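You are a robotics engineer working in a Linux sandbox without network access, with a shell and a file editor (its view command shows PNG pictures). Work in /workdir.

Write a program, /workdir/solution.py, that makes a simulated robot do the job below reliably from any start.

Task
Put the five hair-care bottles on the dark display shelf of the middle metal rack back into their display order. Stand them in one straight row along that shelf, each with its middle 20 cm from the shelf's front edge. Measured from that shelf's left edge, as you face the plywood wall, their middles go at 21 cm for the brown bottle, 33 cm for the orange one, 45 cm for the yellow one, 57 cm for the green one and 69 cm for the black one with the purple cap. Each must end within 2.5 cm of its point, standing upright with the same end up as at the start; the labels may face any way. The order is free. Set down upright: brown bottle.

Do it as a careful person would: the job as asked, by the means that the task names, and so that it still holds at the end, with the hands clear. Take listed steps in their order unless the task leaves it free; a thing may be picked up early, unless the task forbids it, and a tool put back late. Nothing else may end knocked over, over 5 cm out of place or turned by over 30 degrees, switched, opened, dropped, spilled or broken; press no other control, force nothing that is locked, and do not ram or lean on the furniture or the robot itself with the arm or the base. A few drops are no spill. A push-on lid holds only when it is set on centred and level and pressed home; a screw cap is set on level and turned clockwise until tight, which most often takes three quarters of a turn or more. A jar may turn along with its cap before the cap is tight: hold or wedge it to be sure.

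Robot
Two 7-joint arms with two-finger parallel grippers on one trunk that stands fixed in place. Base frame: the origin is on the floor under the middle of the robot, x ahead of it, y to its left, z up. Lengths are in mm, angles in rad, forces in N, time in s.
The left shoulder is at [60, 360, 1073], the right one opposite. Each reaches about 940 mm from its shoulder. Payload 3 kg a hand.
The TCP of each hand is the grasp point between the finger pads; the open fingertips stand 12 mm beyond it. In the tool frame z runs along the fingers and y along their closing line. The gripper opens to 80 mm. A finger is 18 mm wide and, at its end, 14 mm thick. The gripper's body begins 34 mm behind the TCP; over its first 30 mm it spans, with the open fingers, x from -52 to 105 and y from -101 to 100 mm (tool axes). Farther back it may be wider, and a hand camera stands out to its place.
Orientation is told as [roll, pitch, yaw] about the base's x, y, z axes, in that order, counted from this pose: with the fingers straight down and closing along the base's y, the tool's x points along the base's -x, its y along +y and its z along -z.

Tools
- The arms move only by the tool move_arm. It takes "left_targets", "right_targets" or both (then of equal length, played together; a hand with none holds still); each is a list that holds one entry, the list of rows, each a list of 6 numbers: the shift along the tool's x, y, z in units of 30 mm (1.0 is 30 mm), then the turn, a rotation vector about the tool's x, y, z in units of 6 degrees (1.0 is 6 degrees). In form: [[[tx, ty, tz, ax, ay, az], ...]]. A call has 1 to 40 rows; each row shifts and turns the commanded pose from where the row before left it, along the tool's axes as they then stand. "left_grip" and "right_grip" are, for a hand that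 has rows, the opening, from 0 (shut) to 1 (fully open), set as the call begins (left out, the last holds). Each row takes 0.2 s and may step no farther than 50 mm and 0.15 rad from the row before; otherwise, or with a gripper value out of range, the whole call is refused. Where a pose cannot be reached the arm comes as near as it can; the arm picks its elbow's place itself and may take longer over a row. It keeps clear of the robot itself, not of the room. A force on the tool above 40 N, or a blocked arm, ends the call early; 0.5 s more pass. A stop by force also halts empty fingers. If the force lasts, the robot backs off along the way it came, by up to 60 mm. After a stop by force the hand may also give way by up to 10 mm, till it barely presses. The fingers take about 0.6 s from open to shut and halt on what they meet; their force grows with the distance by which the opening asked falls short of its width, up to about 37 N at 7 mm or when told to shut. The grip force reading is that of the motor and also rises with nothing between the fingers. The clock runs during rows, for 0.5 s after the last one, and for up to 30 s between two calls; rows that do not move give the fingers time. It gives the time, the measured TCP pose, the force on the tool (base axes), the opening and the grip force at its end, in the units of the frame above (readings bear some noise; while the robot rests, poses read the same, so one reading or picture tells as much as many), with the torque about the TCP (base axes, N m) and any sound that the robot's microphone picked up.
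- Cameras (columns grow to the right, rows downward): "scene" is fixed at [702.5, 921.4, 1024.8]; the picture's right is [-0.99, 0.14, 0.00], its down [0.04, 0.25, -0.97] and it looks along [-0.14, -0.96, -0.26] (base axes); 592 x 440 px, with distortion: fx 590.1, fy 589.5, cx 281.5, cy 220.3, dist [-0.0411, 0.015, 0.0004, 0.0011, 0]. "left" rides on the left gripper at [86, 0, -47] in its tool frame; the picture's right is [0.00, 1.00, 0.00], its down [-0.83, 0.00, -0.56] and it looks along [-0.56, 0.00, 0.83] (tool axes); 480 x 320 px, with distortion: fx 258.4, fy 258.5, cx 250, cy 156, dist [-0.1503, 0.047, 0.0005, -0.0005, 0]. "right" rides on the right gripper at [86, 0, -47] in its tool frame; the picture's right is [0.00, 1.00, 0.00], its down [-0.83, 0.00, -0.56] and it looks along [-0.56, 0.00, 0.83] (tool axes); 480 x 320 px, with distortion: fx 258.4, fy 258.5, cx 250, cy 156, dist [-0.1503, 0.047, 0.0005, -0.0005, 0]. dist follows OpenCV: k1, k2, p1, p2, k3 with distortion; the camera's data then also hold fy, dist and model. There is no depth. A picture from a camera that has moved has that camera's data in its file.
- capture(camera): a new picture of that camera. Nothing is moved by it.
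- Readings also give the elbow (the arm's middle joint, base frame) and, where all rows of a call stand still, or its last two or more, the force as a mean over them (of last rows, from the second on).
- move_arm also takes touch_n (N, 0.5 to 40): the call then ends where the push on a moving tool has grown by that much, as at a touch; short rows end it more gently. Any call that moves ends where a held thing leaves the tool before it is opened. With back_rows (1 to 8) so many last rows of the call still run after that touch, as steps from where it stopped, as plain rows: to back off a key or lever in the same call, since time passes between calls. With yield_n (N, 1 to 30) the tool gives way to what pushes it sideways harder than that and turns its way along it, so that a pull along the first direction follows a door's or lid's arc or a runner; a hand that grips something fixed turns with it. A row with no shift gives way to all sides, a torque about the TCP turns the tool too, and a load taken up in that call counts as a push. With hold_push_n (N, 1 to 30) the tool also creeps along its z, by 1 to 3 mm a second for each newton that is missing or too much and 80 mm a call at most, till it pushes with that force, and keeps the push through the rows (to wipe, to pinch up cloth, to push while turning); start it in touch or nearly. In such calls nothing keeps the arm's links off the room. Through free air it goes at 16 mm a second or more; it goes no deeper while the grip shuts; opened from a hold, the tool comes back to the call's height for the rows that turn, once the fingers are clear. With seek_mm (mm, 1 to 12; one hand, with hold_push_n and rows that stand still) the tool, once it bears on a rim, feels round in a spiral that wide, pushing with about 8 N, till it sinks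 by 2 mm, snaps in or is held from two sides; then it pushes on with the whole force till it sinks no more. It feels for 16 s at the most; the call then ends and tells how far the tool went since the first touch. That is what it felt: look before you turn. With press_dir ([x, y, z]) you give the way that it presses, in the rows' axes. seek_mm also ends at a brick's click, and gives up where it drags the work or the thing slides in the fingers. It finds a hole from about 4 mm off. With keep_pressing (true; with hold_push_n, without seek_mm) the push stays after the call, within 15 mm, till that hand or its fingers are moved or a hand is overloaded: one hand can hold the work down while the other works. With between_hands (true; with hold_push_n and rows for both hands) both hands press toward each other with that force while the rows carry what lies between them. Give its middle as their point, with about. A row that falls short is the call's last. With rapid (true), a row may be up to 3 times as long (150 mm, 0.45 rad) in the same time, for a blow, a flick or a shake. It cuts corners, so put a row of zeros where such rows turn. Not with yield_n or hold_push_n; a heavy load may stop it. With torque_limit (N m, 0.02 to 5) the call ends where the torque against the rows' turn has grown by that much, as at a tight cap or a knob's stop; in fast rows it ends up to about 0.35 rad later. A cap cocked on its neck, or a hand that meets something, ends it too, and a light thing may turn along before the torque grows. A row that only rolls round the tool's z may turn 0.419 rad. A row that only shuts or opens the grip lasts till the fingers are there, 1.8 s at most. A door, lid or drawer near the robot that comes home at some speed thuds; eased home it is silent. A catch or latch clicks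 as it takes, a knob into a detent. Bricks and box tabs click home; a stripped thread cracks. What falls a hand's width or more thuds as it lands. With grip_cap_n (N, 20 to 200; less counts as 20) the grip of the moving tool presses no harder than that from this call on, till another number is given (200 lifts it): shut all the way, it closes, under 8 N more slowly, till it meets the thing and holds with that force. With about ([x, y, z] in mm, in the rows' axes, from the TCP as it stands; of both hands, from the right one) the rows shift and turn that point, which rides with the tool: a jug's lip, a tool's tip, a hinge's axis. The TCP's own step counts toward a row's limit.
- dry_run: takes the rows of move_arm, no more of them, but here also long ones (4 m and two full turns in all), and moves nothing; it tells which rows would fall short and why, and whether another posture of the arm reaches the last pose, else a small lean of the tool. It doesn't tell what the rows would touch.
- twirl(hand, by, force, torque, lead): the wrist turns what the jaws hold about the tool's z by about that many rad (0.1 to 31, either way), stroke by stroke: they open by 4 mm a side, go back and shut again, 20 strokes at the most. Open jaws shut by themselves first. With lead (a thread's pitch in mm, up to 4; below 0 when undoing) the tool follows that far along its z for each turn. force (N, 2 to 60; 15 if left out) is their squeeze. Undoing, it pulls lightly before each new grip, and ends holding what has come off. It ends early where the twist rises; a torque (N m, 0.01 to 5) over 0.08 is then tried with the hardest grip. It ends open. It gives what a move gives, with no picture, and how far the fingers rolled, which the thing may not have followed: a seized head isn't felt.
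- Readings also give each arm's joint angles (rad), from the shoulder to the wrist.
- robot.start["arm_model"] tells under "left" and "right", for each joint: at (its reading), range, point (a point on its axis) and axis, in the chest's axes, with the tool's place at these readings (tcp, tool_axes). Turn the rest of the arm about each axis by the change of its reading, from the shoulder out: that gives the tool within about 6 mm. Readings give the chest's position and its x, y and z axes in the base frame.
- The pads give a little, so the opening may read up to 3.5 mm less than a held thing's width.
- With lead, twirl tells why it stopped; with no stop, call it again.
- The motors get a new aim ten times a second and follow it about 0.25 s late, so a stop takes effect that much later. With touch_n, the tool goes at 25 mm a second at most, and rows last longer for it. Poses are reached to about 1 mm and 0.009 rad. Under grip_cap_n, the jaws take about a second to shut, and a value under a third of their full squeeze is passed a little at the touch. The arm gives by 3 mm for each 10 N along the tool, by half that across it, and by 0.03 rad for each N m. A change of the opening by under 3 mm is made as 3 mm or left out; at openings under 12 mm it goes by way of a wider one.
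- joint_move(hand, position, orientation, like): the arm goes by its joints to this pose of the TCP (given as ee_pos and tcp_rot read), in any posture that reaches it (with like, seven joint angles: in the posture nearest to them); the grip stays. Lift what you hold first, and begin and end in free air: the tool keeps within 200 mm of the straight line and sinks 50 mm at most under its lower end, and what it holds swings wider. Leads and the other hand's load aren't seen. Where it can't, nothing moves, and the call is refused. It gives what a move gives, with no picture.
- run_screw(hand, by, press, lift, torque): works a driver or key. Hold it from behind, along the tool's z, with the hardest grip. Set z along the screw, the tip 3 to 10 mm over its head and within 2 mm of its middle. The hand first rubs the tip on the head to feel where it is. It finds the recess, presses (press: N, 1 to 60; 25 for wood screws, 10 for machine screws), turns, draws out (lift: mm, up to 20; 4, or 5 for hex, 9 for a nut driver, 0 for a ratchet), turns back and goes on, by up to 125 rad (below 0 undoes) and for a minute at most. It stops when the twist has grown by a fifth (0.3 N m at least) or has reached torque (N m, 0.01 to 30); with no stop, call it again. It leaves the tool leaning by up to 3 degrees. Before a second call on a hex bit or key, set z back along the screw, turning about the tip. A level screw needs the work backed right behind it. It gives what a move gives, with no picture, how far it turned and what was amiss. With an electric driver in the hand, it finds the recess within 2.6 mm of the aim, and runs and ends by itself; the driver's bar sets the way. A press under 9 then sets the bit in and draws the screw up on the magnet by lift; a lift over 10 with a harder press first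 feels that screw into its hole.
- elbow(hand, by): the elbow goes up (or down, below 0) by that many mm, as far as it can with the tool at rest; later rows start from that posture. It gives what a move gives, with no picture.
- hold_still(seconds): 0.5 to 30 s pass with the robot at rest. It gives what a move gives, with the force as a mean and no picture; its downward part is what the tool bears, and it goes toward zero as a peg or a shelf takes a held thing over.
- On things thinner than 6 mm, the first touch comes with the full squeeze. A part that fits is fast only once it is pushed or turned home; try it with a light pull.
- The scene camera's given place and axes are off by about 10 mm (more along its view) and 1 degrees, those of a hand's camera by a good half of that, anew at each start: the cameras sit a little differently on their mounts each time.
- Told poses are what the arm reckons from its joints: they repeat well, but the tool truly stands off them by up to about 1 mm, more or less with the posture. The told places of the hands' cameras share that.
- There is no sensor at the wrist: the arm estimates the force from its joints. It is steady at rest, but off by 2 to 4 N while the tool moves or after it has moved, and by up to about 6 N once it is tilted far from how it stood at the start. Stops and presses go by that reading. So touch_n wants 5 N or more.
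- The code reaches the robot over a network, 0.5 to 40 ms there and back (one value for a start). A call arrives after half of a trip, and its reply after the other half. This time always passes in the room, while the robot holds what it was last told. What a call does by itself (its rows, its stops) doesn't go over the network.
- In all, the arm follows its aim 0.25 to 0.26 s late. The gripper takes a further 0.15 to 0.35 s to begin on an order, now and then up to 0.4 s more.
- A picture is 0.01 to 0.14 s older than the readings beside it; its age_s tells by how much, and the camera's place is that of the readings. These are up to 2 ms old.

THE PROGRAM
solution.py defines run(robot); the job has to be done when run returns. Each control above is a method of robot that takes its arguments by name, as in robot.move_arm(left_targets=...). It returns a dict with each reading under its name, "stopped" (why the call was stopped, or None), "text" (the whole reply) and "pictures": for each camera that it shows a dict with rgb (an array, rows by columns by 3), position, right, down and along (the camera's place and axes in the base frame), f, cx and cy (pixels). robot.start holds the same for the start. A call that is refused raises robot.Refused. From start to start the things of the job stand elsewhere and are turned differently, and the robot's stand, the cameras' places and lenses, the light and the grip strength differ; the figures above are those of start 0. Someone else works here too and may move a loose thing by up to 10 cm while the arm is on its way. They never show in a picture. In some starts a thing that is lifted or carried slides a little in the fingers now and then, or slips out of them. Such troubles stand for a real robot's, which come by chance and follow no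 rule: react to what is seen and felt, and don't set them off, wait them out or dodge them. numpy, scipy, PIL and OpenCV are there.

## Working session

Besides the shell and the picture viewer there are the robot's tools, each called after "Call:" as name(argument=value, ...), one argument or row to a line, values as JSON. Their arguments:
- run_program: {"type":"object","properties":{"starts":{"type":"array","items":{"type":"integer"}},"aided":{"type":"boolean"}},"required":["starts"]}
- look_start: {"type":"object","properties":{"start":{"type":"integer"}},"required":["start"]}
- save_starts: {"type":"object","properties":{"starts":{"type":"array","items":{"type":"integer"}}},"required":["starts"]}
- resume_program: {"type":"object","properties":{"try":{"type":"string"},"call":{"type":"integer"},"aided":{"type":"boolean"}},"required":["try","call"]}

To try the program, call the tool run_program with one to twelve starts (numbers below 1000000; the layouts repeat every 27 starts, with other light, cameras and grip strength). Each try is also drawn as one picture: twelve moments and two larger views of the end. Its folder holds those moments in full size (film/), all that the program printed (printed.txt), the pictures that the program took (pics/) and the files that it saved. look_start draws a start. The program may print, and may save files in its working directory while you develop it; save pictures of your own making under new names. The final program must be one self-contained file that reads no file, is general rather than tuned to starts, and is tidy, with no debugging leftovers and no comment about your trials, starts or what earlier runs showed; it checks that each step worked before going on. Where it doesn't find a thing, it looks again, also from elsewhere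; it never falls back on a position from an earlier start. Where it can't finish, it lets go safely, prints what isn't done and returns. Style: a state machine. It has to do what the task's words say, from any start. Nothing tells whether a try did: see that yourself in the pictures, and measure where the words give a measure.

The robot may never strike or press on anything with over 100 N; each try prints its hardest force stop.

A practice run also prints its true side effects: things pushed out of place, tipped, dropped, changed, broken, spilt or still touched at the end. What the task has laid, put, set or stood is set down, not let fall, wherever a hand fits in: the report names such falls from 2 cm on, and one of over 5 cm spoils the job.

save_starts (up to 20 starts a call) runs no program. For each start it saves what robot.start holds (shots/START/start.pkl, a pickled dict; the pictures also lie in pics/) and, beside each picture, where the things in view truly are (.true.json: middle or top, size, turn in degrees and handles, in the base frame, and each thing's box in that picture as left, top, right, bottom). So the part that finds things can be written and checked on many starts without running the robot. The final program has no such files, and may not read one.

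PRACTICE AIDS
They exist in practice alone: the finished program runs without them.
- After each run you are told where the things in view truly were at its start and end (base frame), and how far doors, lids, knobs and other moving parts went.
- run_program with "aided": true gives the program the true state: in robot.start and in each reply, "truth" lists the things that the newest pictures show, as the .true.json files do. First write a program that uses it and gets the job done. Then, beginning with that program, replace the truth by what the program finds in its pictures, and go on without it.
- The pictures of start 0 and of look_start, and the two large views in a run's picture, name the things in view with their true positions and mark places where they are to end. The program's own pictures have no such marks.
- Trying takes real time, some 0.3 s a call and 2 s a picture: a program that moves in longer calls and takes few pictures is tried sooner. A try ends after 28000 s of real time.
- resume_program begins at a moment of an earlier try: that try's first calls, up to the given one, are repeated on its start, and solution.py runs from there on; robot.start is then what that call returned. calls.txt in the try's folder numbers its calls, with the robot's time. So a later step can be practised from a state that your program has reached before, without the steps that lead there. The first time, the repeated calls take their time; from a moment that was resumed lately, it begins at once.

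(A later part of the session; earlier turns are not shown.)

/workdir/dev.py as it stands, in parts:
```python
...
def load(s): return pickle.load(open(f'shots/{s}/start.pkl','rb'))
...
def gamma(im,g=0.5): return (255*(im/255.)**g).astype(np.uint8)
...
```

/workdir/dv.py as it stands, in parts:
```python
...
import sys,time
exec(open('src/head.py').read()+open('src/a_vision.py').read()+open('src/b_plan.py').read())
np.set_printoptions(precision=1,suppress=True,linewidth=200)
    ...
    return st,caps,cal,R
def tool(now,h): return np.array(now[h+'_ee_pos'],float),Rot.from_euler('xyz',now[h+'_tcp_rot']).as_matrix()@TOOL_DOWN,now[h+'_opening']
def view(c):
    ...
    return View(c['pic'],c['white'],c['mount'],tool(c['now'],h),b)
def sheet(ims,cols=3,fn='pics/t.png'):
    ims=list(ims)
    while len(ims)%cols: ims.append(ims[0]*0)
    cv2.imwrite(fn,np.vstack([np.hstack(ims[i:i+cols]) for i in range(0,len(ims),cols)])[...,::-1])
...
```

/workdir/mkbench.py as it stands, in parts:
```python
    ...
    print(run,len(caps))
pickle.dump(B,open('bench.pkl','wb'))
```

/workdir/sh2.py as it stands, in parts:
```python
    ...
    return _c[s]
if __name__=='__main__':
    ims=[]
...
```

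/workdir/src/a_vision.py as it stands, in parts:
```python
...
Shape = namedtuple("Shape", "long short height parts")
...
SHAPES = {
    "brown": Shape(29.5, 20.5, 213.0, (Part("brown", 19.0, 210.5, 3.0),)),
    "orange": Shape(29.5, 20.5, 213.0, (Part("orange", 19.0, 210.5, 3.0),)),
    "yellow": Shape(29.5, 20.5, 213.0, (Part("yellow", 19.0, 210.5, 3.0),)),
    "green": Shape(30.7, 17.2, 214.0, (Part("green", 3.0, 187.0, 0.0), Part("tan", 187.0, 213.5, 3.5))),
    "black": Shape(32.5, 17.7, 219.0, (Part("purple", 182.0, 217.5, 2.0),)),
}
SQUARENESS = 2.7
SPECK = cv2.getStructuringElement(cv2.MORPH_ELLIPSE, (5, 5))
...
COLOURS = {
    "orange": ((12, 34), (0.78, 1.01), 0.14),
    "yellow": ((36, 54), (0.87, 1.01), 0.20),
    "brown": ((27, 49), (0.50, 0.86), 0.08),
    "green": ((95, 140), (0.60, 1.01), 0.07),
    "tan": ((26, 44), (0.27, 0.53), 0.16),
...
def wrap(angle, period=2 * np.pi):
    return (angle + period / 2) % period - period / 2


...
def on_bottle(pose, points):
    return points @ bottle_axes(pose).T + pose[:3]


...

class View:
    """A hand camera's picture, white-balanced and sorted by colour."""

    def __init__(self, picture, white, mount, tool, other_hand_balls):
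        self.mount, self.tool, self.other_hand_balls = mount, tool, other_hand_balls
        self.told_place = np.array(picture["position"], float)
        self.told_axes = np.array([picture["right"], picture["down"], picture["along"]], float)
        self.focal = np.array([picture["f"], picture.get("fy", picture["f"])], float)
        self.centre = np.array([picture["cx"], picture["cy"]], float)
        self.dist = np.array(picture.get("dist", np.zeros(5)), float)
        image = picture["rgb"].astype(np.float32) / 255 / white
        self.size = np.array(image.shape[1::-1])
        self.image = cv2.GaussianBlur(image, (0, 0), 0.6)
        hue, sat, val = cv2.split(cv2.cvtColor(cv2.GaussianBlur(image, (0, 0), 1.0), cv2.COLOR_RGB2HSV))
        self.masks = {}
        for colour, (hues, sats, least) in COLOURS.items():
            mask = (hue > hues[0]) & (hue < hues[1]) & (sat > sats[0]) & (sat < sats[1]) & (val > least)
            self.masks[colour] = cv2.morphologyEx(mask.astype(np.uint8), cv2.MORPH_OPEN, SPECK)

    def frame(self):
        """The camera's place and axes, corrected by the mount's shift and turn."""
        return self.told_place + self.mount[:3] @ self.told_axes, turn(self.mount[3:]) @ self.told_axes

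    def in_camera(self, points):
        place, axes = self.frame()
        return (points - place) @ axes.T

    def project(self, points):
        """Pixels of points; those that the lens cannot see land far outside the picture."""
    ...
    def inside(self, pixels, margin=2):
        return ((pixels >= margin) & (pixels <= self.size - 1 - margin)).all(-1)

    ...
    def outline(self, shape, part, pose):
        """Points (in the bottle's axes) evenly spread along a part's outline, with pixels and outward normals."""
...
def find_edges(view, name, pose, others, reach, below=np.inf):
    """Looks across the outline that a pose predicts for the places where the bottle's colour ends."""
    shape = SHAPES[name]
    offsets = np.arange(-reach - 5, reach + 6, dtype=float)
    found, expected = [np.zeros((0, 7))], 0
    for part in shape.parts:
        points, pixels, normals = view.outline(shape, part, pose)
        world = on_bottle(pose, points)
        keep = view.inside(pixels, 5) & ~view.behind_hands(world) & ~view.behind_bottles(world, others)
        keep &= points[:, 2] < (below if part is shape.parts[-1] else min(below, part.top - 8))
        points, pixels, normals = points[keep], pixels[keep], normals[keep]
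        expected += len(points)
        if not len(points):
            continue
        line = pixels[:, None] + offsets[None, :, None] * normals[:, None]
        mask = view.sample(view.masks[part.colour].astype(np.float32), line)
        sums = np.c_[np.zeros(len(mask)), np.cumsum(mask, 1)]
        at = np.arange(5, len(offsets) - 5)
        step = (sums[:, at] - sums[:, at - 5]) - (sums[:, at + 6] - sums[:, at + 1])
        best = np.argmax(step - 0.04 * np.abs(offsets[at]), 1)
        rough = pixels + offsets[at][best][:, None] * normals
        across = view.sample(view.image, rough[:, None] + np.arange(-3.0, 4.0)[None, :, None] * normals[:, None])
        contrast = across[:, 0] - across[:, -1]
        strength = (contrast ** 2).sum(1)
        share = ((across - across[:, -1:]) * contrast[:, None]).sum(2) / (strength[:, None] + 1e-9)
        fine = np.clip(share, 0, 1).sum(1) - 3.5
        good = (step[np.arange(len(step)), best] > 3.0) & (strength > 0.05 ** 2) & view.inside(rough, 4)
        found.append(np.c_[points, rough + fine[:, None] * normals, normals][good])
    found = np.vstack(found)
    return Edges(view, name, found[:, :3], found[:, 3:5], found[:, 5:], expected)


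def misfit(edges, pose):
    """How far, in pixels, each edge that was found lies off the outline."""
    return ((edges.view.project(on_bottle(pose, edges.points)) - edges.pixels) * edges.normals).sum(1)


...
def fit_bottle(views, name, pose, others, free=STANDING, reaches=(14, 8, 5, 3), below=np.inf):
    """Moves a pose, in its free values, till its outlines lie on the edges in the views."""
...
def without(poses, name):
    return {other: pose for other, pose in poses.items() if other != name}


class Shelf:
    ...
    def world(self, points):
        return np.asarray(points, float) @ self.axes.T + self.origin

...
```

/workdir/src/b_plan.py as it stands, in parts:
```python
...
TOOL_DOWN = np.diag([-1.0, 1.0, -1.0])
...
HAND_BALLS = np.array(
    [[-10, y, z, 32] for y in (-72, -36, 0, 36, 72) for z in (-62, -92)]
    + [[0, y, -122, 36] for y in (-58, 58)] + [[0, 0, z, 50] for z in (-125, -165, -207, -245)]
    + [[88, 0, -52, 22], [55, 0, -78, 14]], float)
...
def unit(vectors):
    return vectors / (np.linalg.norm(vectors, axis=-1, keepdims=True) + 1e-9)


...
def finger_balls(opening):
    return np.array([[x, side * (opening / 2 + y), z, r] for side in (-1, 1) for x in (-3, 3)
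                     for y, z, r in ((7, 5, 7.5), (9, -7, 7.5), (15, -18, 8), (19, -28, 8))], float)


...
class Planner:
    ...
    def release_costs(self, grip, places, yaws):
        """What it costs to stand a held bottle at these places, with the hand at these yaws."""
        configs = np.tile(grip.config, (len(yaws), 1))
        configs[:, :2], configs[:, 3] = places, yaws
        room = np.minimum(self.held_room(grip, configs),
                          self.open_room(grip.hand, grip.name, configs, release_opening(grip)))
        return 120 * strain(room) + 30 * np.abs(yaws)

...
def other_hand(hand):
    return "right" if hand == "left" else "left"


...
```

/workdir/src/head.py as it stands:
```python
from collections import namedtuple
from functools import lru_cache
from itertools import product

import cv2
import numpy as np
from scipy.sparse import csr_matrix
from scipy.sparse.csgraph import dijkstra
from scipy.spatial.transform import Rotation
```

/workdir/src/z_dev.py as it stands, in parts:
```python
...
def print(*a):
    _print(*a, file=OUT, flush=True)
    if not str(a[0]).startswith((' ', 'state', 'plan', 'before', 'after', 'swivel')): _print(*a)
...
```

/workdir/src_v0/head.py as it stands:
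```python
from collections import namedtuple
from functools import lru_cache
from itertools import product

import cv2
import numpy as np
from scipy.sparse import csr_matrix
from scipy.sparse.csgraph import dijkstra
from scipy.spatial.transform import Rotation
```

```bash
cd /workdir; cat > bench.py <<'E'
from dev import *
import sys,time,os
exec(open('src/head.py').read()+open(os.environ.get('V','src/a_vision.py')).read()+open('src/b_plan.py').read())
np.set_printoptions(precision=2,suppress=True,linewidth=200)
B=pickle.load(open(os.environ.get('B','bench.pkl'),'rb'))
def tool(now,h): return np.array(now[h+'_ee_pos'],float),Rot.from_euler('xyz',now[h+'_tcp_rot']).as_matrix()@TOOL_DOWN,now[h+'_opening']
def view(c):
    h=c['hand'];p,a,o=tool(c['now'],other_hand(h));b=np.vstack([HAND_BALLS,finger_balls(o)]);b[:,:3]=p+b[:,:3]@a.T
    return View({**c['pic'],'rgb':cv2.imdecode(c['pic']['rgb'],1)},c['white'],c['mount'],tool(c['now'],h),b)
def sheet(ims,cols=3,fn='pics/t.png'):
    ims=list(ims)
    while len(ims)%cols: ims.append(ims[0]*0)
    cv2.imwrite(fn,np.vstack([np.hstack(ims[i:i+cols]) for i in range(0,len(ims),cols)])[...,::-1])
def label(im,t):
    im=np.ascontiguousarray(im);cv2.putText(im,str(t),(4,16),0,.5,(255,255,255),1);return im
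def overlay(v,poses,k=1,reach=6,edges=True,only=None):
    im=cv2.resize(gamma(np.clip(v.image*255,0,255),0.7),None,fx=k,fy=k,interpolation=cv2.INTER_CUBIC)
    for n,p in poses.items():
        if only and n!=only: continue
        for part in SHAPES[n].parts:
            for q in v.outline(SHAPES[n],part,p)[1]:
                if v.inside(q): cv2.circle(im,tuple(((q+.5)*k-.5).round().astype(int)),1,(255,0,0),-1)
        if edges:
            for q in find_edges(v,n,p,without(poses,n),reach).pixels: cv2.circle(im,tuple(((q+.5)*k-.5).round().astype(int)),1,(0,255,255),-1)
    return im[::-1,::-1]
def edge_bench(every=7):
    rows=[];t=time.time()
    for run,b in B.items():
        seen=[]
        for i,(n,c) in enumerate(b['caps'].items()):
            if i%every: continue
            key=np.r_[c['pic']['position'],100*np.array(c['pic']['along'])]
            if any(np.linalg.norm(key-k)<3 for k in seen) and (run.startswith('008') or run.endswith('19')): continue
            seen.append(key);v=view(c)
            for name,p in c['true'].items():
                if c['tilt'][name]>0.9: continue
                f=fit_bottle([v],name,p,without(c['true'],name))
                if f.expected<40: continue
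                d=np.linalg.norm(v.frame()[0]-p[:3]-[0,0,200])
                rows.append((run,n,name,d,f.matched,f.expected,np.linalg.norm(f.pose[:2]-p[:2]),abs(wrap(f.pose[3]-p[3],np.pi)),f.sigma[:2].max(),f.sigma[3]))
    print('time',time.time()-t)
    for name in SHAPES:
        for lo,hi in((0,130),(130,260),(260,2000)):
            a=np.array([r[4:] for r in rows if r[2]==name and lo<r[3]<hi]);ra=a[:,0]/a[:,1]
            print(f'{name:7}{lo:4} n{len(a):4} ratio p2/10/50',np.percentile(ra,[2,10,50]),'err 50/90/99',np.percentile(a[:,2],[50,90,99]),'yaw',np.percentile(a[:,3],[50,90,99]))
    pickle.dump(rows,open('rows.pkl','wb'))
    return rows
if __name__=='__main__': edge_bench()
E
python bench.py
```

```text
time 19.95231342315674
brown     0 n  53 ratio p2/10/50 [0.08 0.37 0.58] err 50/90/99 [ 2.18  5.1  12.03] yaw [0.14 0.37 1.32]
brown   130 n  39 ratio p2/10/50 [0.59 0.61 0.77] err 50/90/99 [2.17 3.3  3.89] yaw [0.05 0.15 0.23]
brown   260 n  76 ratio p2/10/50 [0.68 0.75 0.85] err 50/90/99 [1.39 3.57 4.17] yaw [0.03 0.13 0.29]
orange    0 n  50 ratio p2/10/50 [0.34 0.47 0.7 ] err 50/90/99 [2.4  5.29 8.86] yaw [0.12 0.33 0.58]
orange  130 n  50 ratio p2/10/50 [0.53 0.62 0.81] err 50/90/99 [1.37 2.27 3.96] yaw [0.04 0.08 0.14]
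orange  260 n  66 ratio p2/10/50 [0.69 0.83 0.87] err 50/90/99 [1.93 4.33 5.26] yaw [0.02 0.05 0.18]
yellow    0 n  32 ratio p2/10/50 [0.24 0.41 0.61] err 50/90/99 [ 1.88  3.63 16.4 ] yaw [0.16 0.29 0.9 ]
yellow  130 n  70 ratio p2/10/50 [0.46 0.55 0.74] err 50/90/99 [1.36 2.84 5.34] yaw [0.04 0.15 0.52]
yellow  260 n 118 ratio p2/10/50 [0.61 0.69 0.81] err 50/90/99 [1.97 4.78 8.33] yaw [0.06 0.18 0.43]
green     0 n  51 ratio p2/10/50 [0.45 0.61 0.7 ] err 50/90/99 [2.22 3.83 4.75] yaw [0.07 0.25 0.29]
green   130 n  28 ratio p2/10/50 [0.56 0.65 0.72] err 50/90/99 [1.05 4.06 5.81] yaw [0.03 0.23 0.32]
green   260 n  80 ratio p2/10/50 [0.67 0.75 0.82] err 50/90/99 [1.8  3.06 5.75] yaw [0.03 0.08 0.27]
black     0 n  46 ratio p2/10/50 [0.32 0.54 0.81] err 50/90/99 [1.92 3.81 4.4 ] yaw [0.07 0.19 0.21]
black   130 n  12 ratio p2/10/50 [0.62 0.63 0.8 ] err 50/90/99 [1.34 3.22 5.77] yaw [0.03 0.15 0.37]
black   260 n  21 ratio p2/10/50 [0.76 0.79 0.95] err 50/90/99 [1.05 1.35 1.87] yaw [0.03 0.07 0.08]
```

```bash
cd /workdir; mkdir -p var; python - <<'E'
s=open('src/a_vision.py').read()
g=s.replace('''        hue, sat, val = cv2.split(cv2.cvtColor(cv2.GaussianBlur(image, (0, 0), 1.0), cv2.COLOR_RGB2HSV))
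        self.masks = {}
        for colour, (hues, sats, least) in COLOURS.items():
            mask = (hue > hues[0]) & (hue < hues[1]) & (sat > sats[0]) & (sat < sats[1]) & (val > least)
            self.masks[colour] = cv2.morphologyEx(mask.astype(np.uint8), cv2.MORPH_OPEN, SPECK)
''','''        self.masks = colour_masks(image)
''').replace('''class View:''','''def colour_masks(image):
    """Where each colour shows. The sheen at a bottle's sides pales it, so each patch grows up to the next edge."""
    smooth = cv2.GaussianBlur(image, (0, 0), 1.0)
    hue, sat, val = cv2.split(cv2.cvtColor(smooth, cv2.COLOR_RGB2HSV))
    slope = np.hypot(cv2.Sobel(smooth, -1, 1, 0), cv2.Sobel(smooth, -1, 0, 1)).max(2) / 8
    even = slope < TH * (val + 0.1)
    masks, free = {}, np.ones(hue.shape, bool)
    for colour, (hues, sats, least) in COLOURS.items():
        core = free & (hue > hues[0]) & (hue < hues[1]) & (sat > sats[0]) & (sat < sats[1]) & (val > least)
        fringe = (free & even & (hue > hues[0] - HW) & (hue < hues[1] + HW) & (sat > SL * sats[0]) & (sat < sats[1] + 0.03)).astype(np.uint8)
        mask = cv2.morphologyEx(core.astype(np.uint8), cv2.MORPH_OPEN, SPECK)
        for _ in range(NG):
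            mask |= cv2.dilate(mask, None) & fringe
        masks[colour] = mask
        free &= mask == 0
    return masks


TH, HW, SL, NG = eval(os.environ.get('P', '0.08,4,0.55,8'))
class View:''')
open('var/g.py','w').write(g)
E
(V=var/g.py P=0.08,4,0.55,8 python bench.py > /tmp/a.txt &  V=var/g.py P=0.14,4,0.55,8 python bench.py > /tmp/b.txt; wait); cat /tmp/a.txt /tmp/b.txt
```

```text
time 25.904208660125732
brown     0 n  53 ratio p2/10/50 [0.01 0.2  0.65] err 50/90/99 [ 2.63  4.87 12.74] yaw [0.16 0.38 0.71]
brown   130 n  39 ratio p2/10/50 [0.49 0.63 0.75] err 50/90/99 [1.71 2.43 4.35] yaw [0.04 0.13 0.26]
brown   260 n  77 ratio p2/10/50 [0.65 0.72 0.85] err 50/90/99 [1.43 3.19 5.11] yaw [0.04 0.15 0.3 ]
orange    0 n  50 ratio p2/10/50 [0.03 0.22 0.8 ] err 50/90/99 [ 2.42  6.02 11.46] yaw [0.18 0.35 0.4 ]
orange  130 n  50 ratio p2/10/50 [0.58 0.7  0.85] err 50/90/99 [1.49 2.43 4.04] yaw [0.06 0.1  0.13]
orange  260 n  66 ratio p2/10/50 [0.63 0.83 0.88] err 50/90/99 [1.84 3.86 5.11] yaw [0.02 0.05 0.16]
yellow    0 n  32 ratio p2/10/50 [0.08 0.32 0.84] err 50/90/99 [ 3.36  5.   11.66] yaw [0.28 0.38 0.67]
yellow  130 n  70 ratio p2/10/50 [0.53 0.65 0.83] err 50/90/99 [1.65 3.25 7.89] yaw [0.07 0.16 0.99]
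yellow  260 n 118 ratio p2/10/50 [0.64 0.74 0.85] err 50/90/99 [1.85 3.66 5.51] yaw [0.04 0.12 0.26]
green     0 n  51 ratio p2/10/50 [0.05 0.54 0.73] err 50/90/99 [2.32 4.25 5.08] yaw [0.06 0.24 0.29]
green   130 n  28 ratio p2/10/50 [0.55 0.63 0.77] err 50/90/99 [1.18 3.31 3.89] yaw [0.02 0.1  0.21]
green   260 n  82 ratio p2/10/50 [0.72 0.75 0.83] err 50/90/99 [1.56 2.79 4.93] yaw [0.03 0.08 0.2 ]
black     0 n  46 ratio p2/10/50 [0.37 0.55 0.83] err 50/90/99 [2.33 3.97 4.54] yaw [0.09 0.21 0.29]
black   130 n  12 ratio p2/10/50 [0.64 0.7  0.82] err 50/90/99 [0.94 1.53 2.04] yaw [0.03 0.08 0.1 ]
black   260 n  21 ratio p2/10/50 [0.76 0.79 0.95] err 50/90/99 [0.95 1.27 2.05] yaw [0.02 0.05 0.07]
time 25.438798189163208
brown     0 n  53 ratio p2/10/50 [0.03 0.19 0.62] err 50/90/99 [ 2.88  5.34 12.31] yaw [0.21 0.38 0.7 ]
brown   130 n  39 ratio p2/10/50 [0.56 0.59 0.74] err 50/90/99 [2.06 2.91 4.07] yaw [0.05 0.17 0.23]
brown   260 n  77 ratio p2/10/50 [0.5  0.71 0.85] err 50/90/99 [1.59 3.7  7.59] yaw [0.06 0.19 1.49]
orange    0 n  50 ratio p2/10/50 [0.03 0.07 0.8 ] err 50/90/99 [ 2.89  6.45 15.55] yaw [0.18 0.37 0.46]
orange  130 n  50 ratio p2/10/50 [0.59 0.73 0.83] err 50/90/99 [1.59 2.56 4.26] yaw [0.08 0.12 0.2 ]
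orange  260 n  66 ratio p2/10/50 [0.69 0.86 0.9 ] err 50/90/99 [1.34 2.74 4.15] yaw [0.05 0.11 0.16]
yellow    0 n  32 ratio p2/10/50 [0.06 0.1  0.65] err 50/90/99 [ 2.95  5.68 11.32] yaw [0.26 0.45 1.05]
yellow  130 n  70 ratio p2/10/50 [0.44 0.66 0.82] err 50/90/99 [2.02 3.5  7.48] yaw [0.1  0.2  0.65]
yellow  260 n 118 ratio p2/10/50 [0.66 0.78 0.88] err 50/90/99 [1.62 3.6  4.44] yaw [0.05 0.11 0.16]
green     0 n  51 ratio p2/10/50 [0.29 0.56 0.72] err 50/90/99 [2.3  4.22 5.63] yaw [0.06 0.28 0.33]
green   130 n  28 ratio p2/10/50 [0.57 0.63 0.78] err 50/90/99 [1.33 3.61 4.52] yaw [0.05 0.14 0.22]
green   260 n  82 ratio p2/10/50 [0.72 0.79 0.84] err 50/90/99 [1.46 3.03 5.01] yaw [0.05 0.09 0.14]
black     0 n  46 ratio p2/10/50 [0.35 0.55 0.82] err 50/90/99 [2.2  4.13 5.4 ] yaw [0.08 0.24 0.33]
black   130 n  12 ratio p2/10/50 [0.64 0.7  0.82] err 50/90/99 [0.92 1.47 2.89] yaw [0.03 0.1  0.13]
black   260 n  21 ratio p2/10/50 [0.76 0.79 0.95] err 50/90/99 [0.99 1.28 2.02] yaw [0.02 0.04 0.07]
```

```bash
cd /workdir; cat > fitshape2.py <<'E'
from bench import *
# residual (mm) of found edges vs the model at the true pose, by height and by angle round the section
rows={n:[] for n in SHAPES}
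for run,b in B.items():
    if run.startswith('008') or run.endswith('19'): continue
    for i,(n,c) in enumerate(b['caps'].items()):
        if i%4: continue
        v=view(c)
        for name,p in c['true'].items():
            if c['tilt'][name]>0.9: continue
            d=np.linalg.norm(v.frame()[0]-p[:3]-[0,0,200])
            if d>300: continue
            e=find_edges(v,name,p,without(c['true'],name),14)
            if len(e.points)<20: continue
            depth=v.in_camera(on_bottle(p,e.points))[:,2]
            eps=0.5;s=SHAPES[name];q=e.points[:,:2]/[s.long,s.short]
            nrm=np.c_[np.sign(q)*np.abs(q)**(SQUARENESS-1)/[s.long,s.short],np.zeros(len(q))];nrm=unit(nrm)
            gain=((v.project(on_bottle(p,e.points+nrm))-v.project(on_bottle(p,e.points)))*e.normals).sum(1)
            gz=((v.project(on_bottle(p,e.points+[0,0,1]))-v.project(on_bottle(p,e.points)))*e.normals).sum(1)
            rows[name].append(np.c_[e.points,np.degrees(np.arctan2(np.abs(nrm[:,1]),np.abs(nrm[:,0]))),-misfit(e,p),gain,gz])
for name,r in rows.items():
    r=np.vstack(r);print(name,len(r))
    side=r[np.abs(r[:,6])<0.15*r[:,5]]
    for z0,z1 in((0,60),(60,120),(120,160),(160,185),(185,215)):
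        o=[]
        for a0 in range(0,90,15):
            m=side[(side[:,2]>z0)&(side[:,2]<z1)&(side[:,3]>=a0)&(side[:,3]<a0+15)]
            o.append(f'{np.median(m[:,4]/m[:,5]):5.1f}({len(m):4})' if len(m)>30 else ' '*11)
        print(f'  z{z0:4}',*o)
    for lab,m in(('top',r[(r[:,6]>0.3*r[:,5])&(r[:,2]>200)]),('foot',r[(r[:,6]<-0.2*r[:,5])])):
        if len(m): print('  ',lab,len(m),'px',np.median(m[:,4]).round(2),'gain',np.median(m[:,5]).round(2),np.median(m[:,6]).round(2))
E
V=var/g.py P=0.11,4,0.55,10 python fitshape2.py
```

```text
brown 13182
  z   0   1.1(  97)  -0.2( 130)   0.8(  95)   0.8( 258)   0.8( 795)   0.8( 490)
  z  60   2.6( 102)   0.2( 199)   1.6( 100)   1.0( 282)   1.1(1276)   0.9( 628)
  z 120   2.2(  71)   0.3( 198)   1.3(  86)   1.1( 213)   0.8(1311)   1.8( 541)
  z 160   1.9(  41)   0.0(  81)  -0.8(  45)   0.8( 119)   0.6(1205)   2.0( 295)
  z 185   0.8(  80)  -0.5(  86)  -0.0(  56)  -0.4(  98)   0.1(1185)   1.3( 366)
   top 931 px 0.26 gain 1.52 1.12
   foot 1152 px 0.56 gain 1.08 -0.34
orange 15662
  z   0   0.5( 122)   0.8( 202)   0.7( 163)   0.6( 322)   0.7( 897)   1.1( 386)
  z  60   0.8( 190)   1.0( 371)   0.8( 217)   0.8( 353)   0.9(1591)   1.0( 593)
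  z 120   0.2( 146)   1.1( 275)   0.5( 141)   0.8( 315)   1.2(1772)   0.8( 592)
  z 160  -0.0(  97)   0.5( 189)   0.5(  80)   0.8( 188)   0.8(1702)   1.2( 280)
  z 185  -0.3(  47)  -0.4( 109)               0.3(  92)   0.4(1489)   0.8( 250)
   top 606 px 0.11 gain 1.2 1.04
   foot 1493 px 0.86 gain 1.01 -0.36
yellow 13337
  z   0   1.1(  72)   0.5( 286)   1.1( 306)   0.7( 341)   1.0( 739)   1.5( 475)
  z  60   1.5(  90)   0.7( 321)   1.1( 394)   0.7( 356)   0.8(1281)   1.8( 717)
  z 120   2.0(  32)   0.7( 129)   0.9( 227)   0.7( 294)   1.0(1289)   1.8( 648)
  z 160               0.9(  50)   0.5(  50)   0.8( 126)   0.7(1027)   1.5( 382)
  z 185                                      -0.2(  41)   0.3( 774)   1.2( 205)
   top 388 px -0.42 gain 1.13 0.97
   foot 1938 px 1.03 gain 0.85 -0.49
green 16316
  z   0  -0.3(  95)  -0.2( 298)   0.2( 255)  -0.5( 292)   0.3( 354)   0.8( 799)
  z  60   1.2(  92)   0.7( 472)   1.1( 375)   0.8( 306)   1.2( 223)   1.2(1258)
  z 120   1.4( 113)   0.9( 444)   1.2( 389)   0.5( 320)   1.1( 187)   1.2(1456)
  z 160               1.0( 169)   1.0( 231)   0.4( 217)   0.8(  99)   0.8( 976)
  z 185               0.6(  90)   0.2( 185)   0.3( 205)   0.4( 237)   0.5(1218)
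   top 523 px -1.5 gain 1.99 2.11
   foot 3989 px 1.26 gain 2.12 -2.0
black 4410
  z   0                                                                        
  z  60                                                                        
  z 120                                                                        
  z 160                                                   0.8( 162)   0.5( 255)
  z 185                                                   0.5( 155)   0.6(1626)
   top 246 px -0.56 gain 1.49 1.14
   foot 1593 px 1.33 gain 2.51 -2.01
```

```bash
cd /workdir; python - <<'E'
s=open('var/g.py').read()
s=s.replace('Shape(29.5, 20.5,','Shape(30.3, 21.5,').replace('Shape(30.7, 17.2,','Shape(31.5, 18.0,').replace('Shape(32.5, 17.7,','Shape(33.2, 18.3,')
s=s.replace('''        points, pixels, normals = points[keep], pixels[keep], normals[keep]
''','''        zoom = np.maximum(NEAR / view.in_camera(world[keep])[:, 2:], 1.0)
        points, pixels, normals = points[keep], pixels[keep], normals[keep] * zoom
''')
s=s.replace("rough + fine[:, None] * normals, normals][good]","rough + fine[:, None] * normals, normals / zoom ** 2][good]")
s=s.replace("TH, HW, SL, NG = eval","TH, HW, SL, NG, NEAR = eval")
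open('var/h.py','w').write(s)
E
(V=var/h.py P=0.11,4,0.55,10,150 python bench.py > /tmp/a.txt &  V=var/h.py P=0.08,4,0.55,10,200 python bench.py > /tmp/b.txt; wait); cat /tmp/a.txt /tmp/b.txt
```

```text
time 22.65706443786621
brown     0 n  53 ratio p2/10/50 [0.22 0.38 0.79] err 50/90/99 [ 1.86  3.68 12.75] yaw [0.07 0.29 0.45]
brown   130 n  39 ratio p2/10/50 [0.55 0.64 0.82] err 50/90/99 [1.41 2.57 4.04] yaw [0.03 0.08 0.15]
brown   260 n  76 ratio p2/10/50 [0.54 0.71 0.85] err 50/90/99 [1.61 3.4  4.48] yaw [0.05 0.12 0.42]
orange    0 n  50 ratio p2/10/50 [0.81 0.88 0.99] err 50/90/99 [1.45 3.22 5.28] yaw [0.04 0.14 0.25]
orange  130 n  50 ratio p2/10/50 [0.61 0.73 0.87] err 50/90/99 [1.07 1.96 3.38] yaw [0.02 0.09 0.2 ]
orange  260 n  66 ratio p2/10/50 [0.66 0.83 0.89] err 50/90/99 [1.43 2.57 4.95] yaw [0.05 0.1  0.23]
yellow    0 n  31 ratio p2/10/50 [0.72 0.77 0.97] err 50/90/99 [1.48 2.39 3.45] yaw [0.08 0.21 0.28]
yellow  130 n  70 ratio p2/10/50 [0.63 0.71 0.86] err 50/90/99 [1.08 1.97 6.36] yaw [0.03 0.07 0.89]
yellow  260 n 118 ratio p2/10/50 [0.67 0.74 0.85] err 50/90/99 [1.43 3.24 4.09] yaw [0.08 0.18 0.29]
green     0 n  51 ratio p2/10/50 [0.69 0.73 0.88] err 50/90/99 [1.35 3.22 4.08] yaw [0.05 0.17 0.26]
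green   130 n  28 ratio p2/10/50 [0.57 0.62 0.72] err 50/90/99 [1.02 3.18 4.9 ] yaw [0.04 0.13 0.34]
green   260 n  82 ratio p2/10/50 [0.66 0.69 0.79] err 50/90/99 [1.87 3.33 4.88] yaw [0.03 0.09 0.13]
black     0 n  46 ratio p2/10/50 [0.45 0.67 0.98] err 50/90/99 [1.27 2.47 2.98] yaw [0.02 0.07 0.13]
black   130 n  12 ratio p2/10/50 [0.65 0.68 0.78] err 50/90/99 [1.04 1.8  1.93] yaw [0.02 0.04 0.07]
black   260 n  22 ratio p2/10/50 [0.66 0.74 0.95] err 50/90/99 [0.92 1.65 2.49] yaw [0.03 0.07 0.13]
time 22.633610486984253
brown     0 n  53 ratio p2/10/50 [0.2  0.36 0.8 ] err 50/90/99 [ 1.5   4.15 10.92] yaw [0.07 0.28 0.43]
brown   130 n  39 ratio p2/10/50 [0.55 0.61 0.83] err 50/90/99 [1.45 2.51 4.07] yaw [0.03 0.11 0.19]
brown   260 n  76 ratio p2/10/50 [0.63 0.71 0.83] err 50/90/99 [1.51 3.26 4.9 ] yaw [0.06 0.15 0.39]
orange    0 n  50 ratio p2/10/50 [0.88 0.9  1.  ] err 50/90/99 [1.22 2.46 3.46] yaw [0.04 0.12 0.21]
orange  130 n  50 ratio p2/10/50 [0.61 0.72 0.87] err 50/90/99 [1.03 1.98 4.36] yaw [0.02 0.09 0.17]
orange  260 n  66 ratio p2/10/50 [0.7  0.81 0.88] err 50/90/99 [1.65 3.36 5.68] yaw [0.09 0.19 0.27]
yellow    0 n  31 ratio p2/10/50 [0.76 0.9  0.98] err 50/90/99 [1.59 2.58 3.11] yaw [0.08 0.2  0.27]
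yellow  130 n  70 ratio p2/10/50 [0.63 0.71 0.83] err 50/90/99 [1.15 2.15 3.87] yaw [0.03 0.11 0.51]
yellow  260 n 116 ratio p2/10/50 [0.65 0.71 0.82] err 50/90/99 [1.69 4.16 5.04] yaw [0.13 0.23 0.37]
green     0 n  51 ratio p2/10/50 [0.73 0.77 0.9 ] err 50/90/99 [1.23 3.24 4.26] yaw [0.04 0.15 0.21]
green   130 n  28 ratio p2/10/50 [0.59 0.64 0.73] err 50/90/99 [1.01 3.3  4.64] yaw [0.03 0.14 0.32]
green   260 n  81 ratio p2/10/50 [0.63 0.66 0.76] err 50/90/99 [1.99 3.69 4.91] yaw [0.03 0.1  0.33]
black     0 n  45 ratio p2/10/50 [0.49 0.65 0.99] err 50/90/99 [1.2  2.53 5.33] yaw [0.02 0.11 0.17]
black   130 n  12 ratio p2/10/50 [0.67 0.75 0.84] err 50/90/99 [1.05 1.79 2.04] yaw [0.02 0.04 0.06]
black   260 n  22 ratio p2/10/50 [0.67 0.73 0.95] err 50/90/99 [0.89 1.65 2.43] yaw [0.03 0.07 0.12]
```

```bash
cd /workdir; cat > worst.py <<'E'
from bench import *
rows=pickle.load(open('rows.pkl','rb'))
sel=sorted([r for r in rows if eval(sys.argv[1])],key=lambda r:r[4]/r[5])
ims=[];used=set()
for r in sel:
    if r[0] in used: continue
    used.add(r[0]);c=B[r[0]]['caps'][r[1]];v=view(c)
    col=np.zeros((320,480,3),np.uint8)
    for k,cc in dict(orange=(255,100,0),yellow=(255,255,0),brown=(120,80,30),green=(0,200,0),tan=(220,190,160),purple=(150,80,255)).items(): col[v.masks[k]>0]=cc
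    h,sa,va=cv2.split(cv2.cvtColor(cv2.GaussianBlur(v.image,(0,0),0.8),cv2.COLOR_RGB2HSV))
    ims+=[label(overlay(v,c['true'],only=r[2]),f'{r[0]} {r[1]} {r[2]} {r[4]}/{r[5]}'),col[::-1,::-1],cv2.applyColorMap((np.clip((sa-.3)/.7,0,1)*255).astype(np.uint8),cv2.COLORMAP_TURBO)[::-1,::-1,::-1]]
    if len(ims)>=12: break
sheet(ims,3)
E
V=var/h.py P=0.11,4,0.55,10,180 python worst.py "r[2]=='brown'"
```

```text
(no output)
```

View /workdir/pics/t.png

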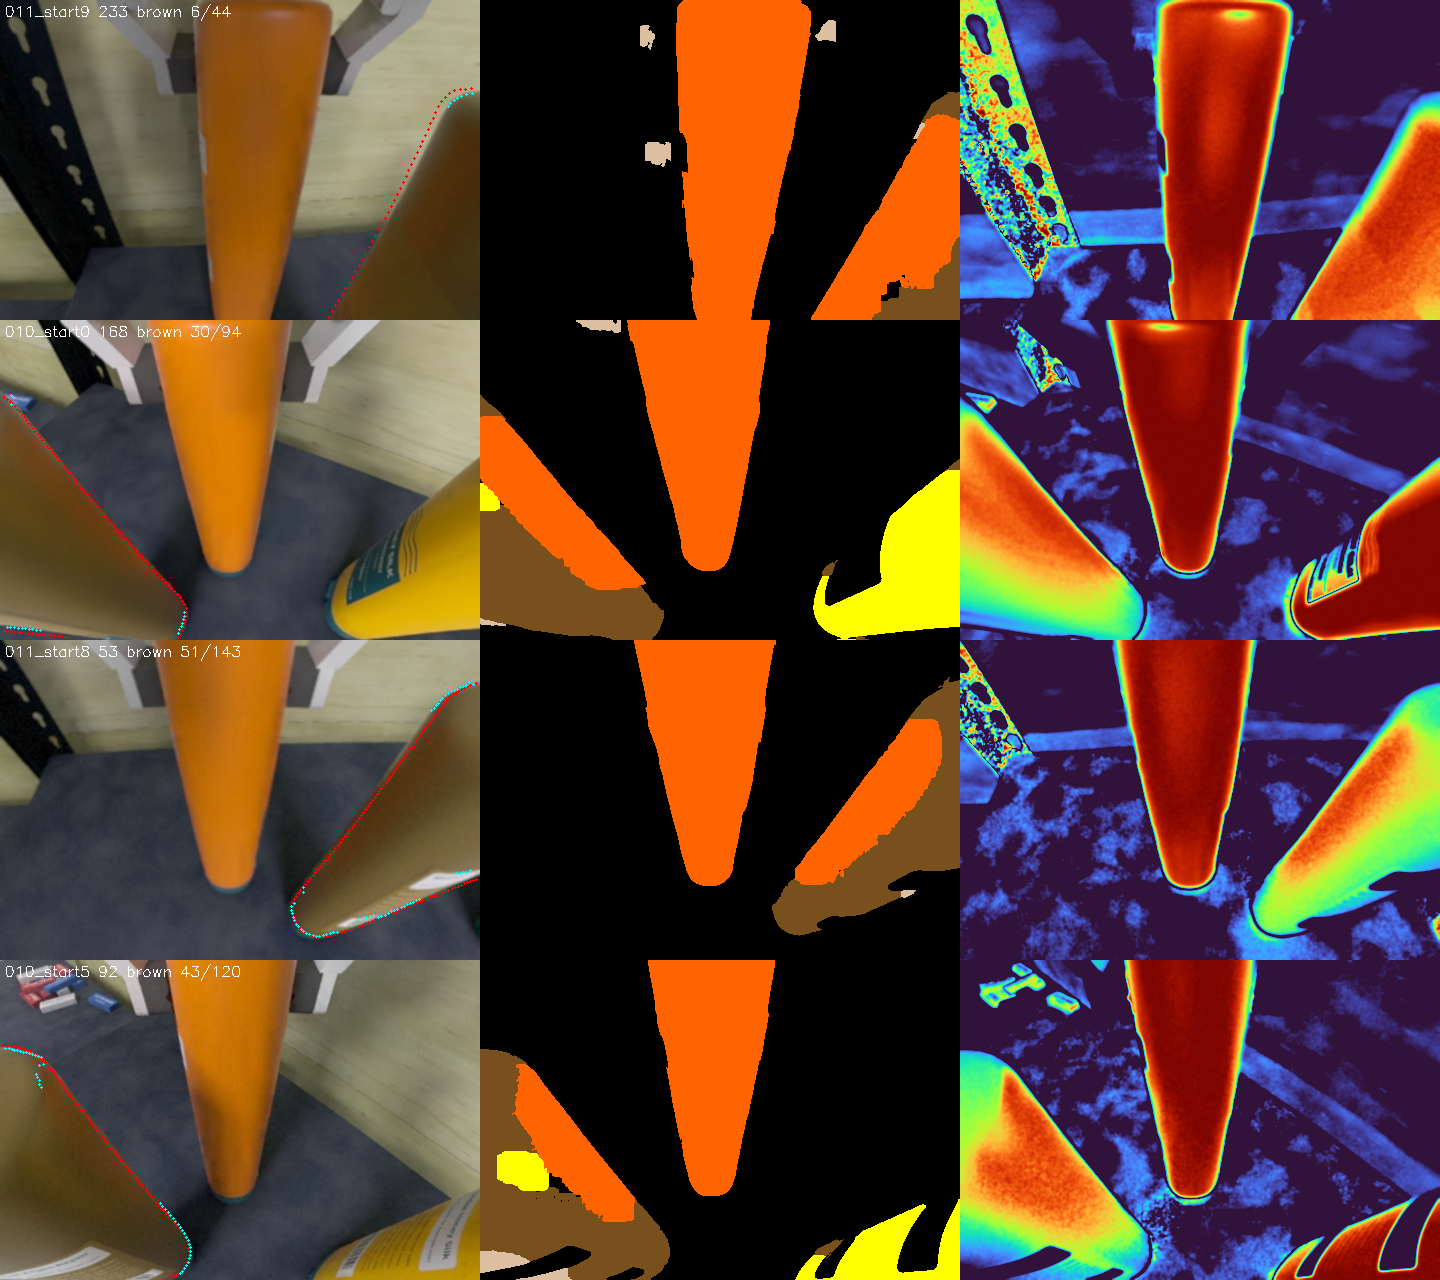

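```bash
cd /workdir; python - <<'E'
s=open('var/h.py').read()
a=s.index('def colour_masks');b=s.index('TH, HW, SL')
s=s[:a]+'''def colour_masks(image):
    """Where each colour shows. Sheen pales a bottle's sides, so each patch is grown up to the next edge."""
    smooth = cv2.GaussianBlur(image, (0, 0), 1.0)
    hue, sat, val = cv2.split(cv2.cvtColor(smooth, cv2.COLOR_RGB2HSV))
    slope = np.hypot(cv2.Sobel(smooth, -1, 1, 0), cv2.Sobel(smooth, -1, 0, 1)).max(2) / 8 / (val + 0.1)
    masks, free = {}, np.ones(hue.shape, bool)
    for colour, (hues, sats, least) in COLOURS.items():
        core = free & (hue > hues[0]) & (hue < hues[1]) & (sat > sats[0]) & (sat < sats[1]) & (val > least)
        mask = cv2.morphologyEx(core.astype(np.uint8), cv2.MORPH_OPEN, SPECK)
        fringe = free & (hue > hues[0] - HW) & (hue < hues[1] + HW) & (sat > SL * sats[0]) & (sat < sats[1] + 0.03)
        if colour == "brown":
            tinted = (hue > 18) & (hue < hues[1]) & (sat > sats[0]) & (slope < T2)
            count, patches = cv2.connectedComponents(tinted.astype(np.uint8), connectivity=4)
            share = np.bincount(patches.ravel(), mask.ravel(), count) / np.bincount(patches.ravel(), None, count)
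            mask |= tinted & (share > SH)[patches]
            fringe |= (hue > 18) & (hue < hues[1]) & (sat > sats[0]) & (cv2.dilate(mask, SPECK) > 0)
        for _ in range(NG):
            mask |= cv2.dilate(mask, None) & (fringe & (slope < TH))
        masks[colour] = mask
        free &= mask == 0
    return masks


'''+s[b:]
s=s.replace("TH, HW, SL, NG, NEAR = eval","TH, HW, SL, NG, NEAR, BIAS, T2, SH = eval").replace("sum(1) - 3.5","sum(1) - 3.5 + BIAS")
open('var/i.py','w').write(s)
E
(V=var/i.py P=0.11,4,0.55,10,180,0.25,0.04,0.15 python bench.py > /tmp/a.txt &  V=var/i.py P=0.11,4,0.55,10,180,0.5,0.025,0.25 python bench.py > /tmp/b.txt; wait); cat /tmp/a.txt /tmp/b.txt
```

```text
time 23.726523637771606
brown     0 n  52 ratio p2/10/50 [0.36 0.7  0.85] err 50/90/99 [ 2.14  4.23 12.42] yaw [0.09 0.28 0.44]
brown   130 n  39 ratio p2/10/50 [0.62 0.74 0.88] err 50/90/99 [1.44 2.29 4.9 ] yaw [0.03 0.06 0.25]
brown   260 n  78 ratio p2/10/50 [0.66 0.79 0.86] err 50/90/99 [1.43 3.31 4.69] yaw [0.04 0.13 0.29]
orange    0 n  50 ratio p2/10/50 [0.82 0.88 0.99] err 50/90/99 [1.49 3.92 6.41] yaw [0.04 0.19 0.3 ]
orange  130 n  50 ratio p2/10/50 [0.63 0.74 0.88] err 50/90/99 [1.01 2.18 3.18] yaw [0.02 0.08 0.22]
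orange  260 n  66 ratio p2/10/50 [0.65 0.84 0.89] err 50/90/99 [1.47 2.67 4.67] yaw [0.01 0.04 0.16]
yellow    0 n  32 ratio p2/10/50 [0.7  0.8  0.99] err 50/90/99 [1.4  2.67 3.43] yaw [0.06 0.23 0.27]
yellow  130 n  70 ratio p2/10/50 [0.64 0.69 0.85] err 50/90/99 [1.15 2.12 4.57] yaw [0.03 0.1  0.54]
yellow  260 n 118 ratio p2/10/50 [0.67 0.75 0.86] err 50/90/99 [1.6  3.14 4.62] yaw [0.04 0.1  0.2 ]
green     0 n  51 ratio p2/10/50 [0.71 0.78 0.88] err 50/90/99 [1.48 3.31 4.24] yaw [0.04 0.17 0.24]
green   130 n  28 ratio p2/10/50 [0.57 0.63 0.78] err 50/90/99 [1.04 2.82 4.26] yaw [0.02 0.13 0.27]
green   260 n  82 ratio p2/10/50 [0.7  0.75 0.82] err 50/90/99 [1.46 3.3  5.11] yaw [0.03 0.06 0.13]
black     0 n  46 ratio p2/10/50 [0.49 0.7  0.98] err 50/90/99 [1.36 2.71 3.54] yaw [0.03 0.09 0.12]
black   130 n  12 ratio p2/10/50 [0.67 0.75 0.85] err 50/90/99 [1.08 1.75 1.94] yaw [0.03 0.07 0.1 ]
black   260 n  22 ratio p2/10/50 [0.75 0.77 0.97] err 50/90/99 [0.96 1.65 2.22] yaw [0.03 0.06 0.11]
time 23.94631600379944
brown     0 n  53 ratio p2/10/50 [0.   0.53 0.81] err 50/90/99 [ 1.99  4.29 12.04] yaw [0.07 0.32 0.47]
brown   130 n  39 ratio p2/10/50 [0.64 0.71 0.84] err 50/90/99 [1.62 2.71 4.59] yaw [0.03 0.12 0.24]
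brown   260 n  77 ratio p2/10/50 [0.69 0.78 0.85] err 50/90/99 [1.46 3.6  5.64] yaw [0.03 0.15 0.33]
orange    0 n  50 ratio p2/10/50 [0.63 0.88 0.98] err 50/90/99 [1.64 4.56 6.7 ] yaw [0.08 0.26 0.34]
orange  130 n  50 ratio p2/10/50 [0.62 0.74 0.88] err 50/90/99 [1.07 2.11 3.56] yaw [0.03 0.06 0.13]
orange  260 n  66 ratio p2/10/50 [0.63 0.83 0.88] err 50/90/99 [1.48 2.99 4.83] yaw [0.03 0.07 0.15]
yellow    0 n  31 ratio p2/10/50 [0.73 0.84 0.99] err 50/90/99 [1.48 3.24 3.92] yaw [0.08 0.26 0.34]
yellow  130 n  70 ratio p2/10/50 [0.64 0.73 0.86] err 50/90/99 [1.34 2.53 6.9 ] yaw [0.04 0.13 0.63]
yellow  260 n 118 ratio p2/10/50 [0.66 0.74 0.87] err 50/90/99 [1.62 3.43 4.58] yaw [0.03 0.08 0.16]
green     0 n  51 ratio p2/10/50 [0.43 0.75 0.88] err 50/90/99 [1.94 3.68 4.71] yaw [0.08 0.2  0.24]
green   130 n  28 ratio p2/10/50 [0.56 0.67 0.78] err 50/90/99 [1.06 2.59 4.56] yaw [0.02 0.13 0.35]
green   260 n  82 ratio p2/10/50 [0.72 0.78 0.83] err 50/90/99 [1.59 3.1  5.91] yaw [0.04 0.09 0.17]
black     0 n  46 ratio p2/10/50 [0.45 0.69 0.98] err 50/90/99 [1.79 3.5  4.19] yaw [0.06 0.15 0.25]
black   130 n  12 ratio p2/10/50 [0.68 0.75 0.83] err 50/90/99 [0.9  1.69 1.73] yaw [0.02 0.08 0.09]
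black   260 n  22 ratio p2/10/50 [0.75 0.79 0.97] err 50/90/99 [1.01 1.7  2.35] yaw [0.03 0.06 0.12]
```

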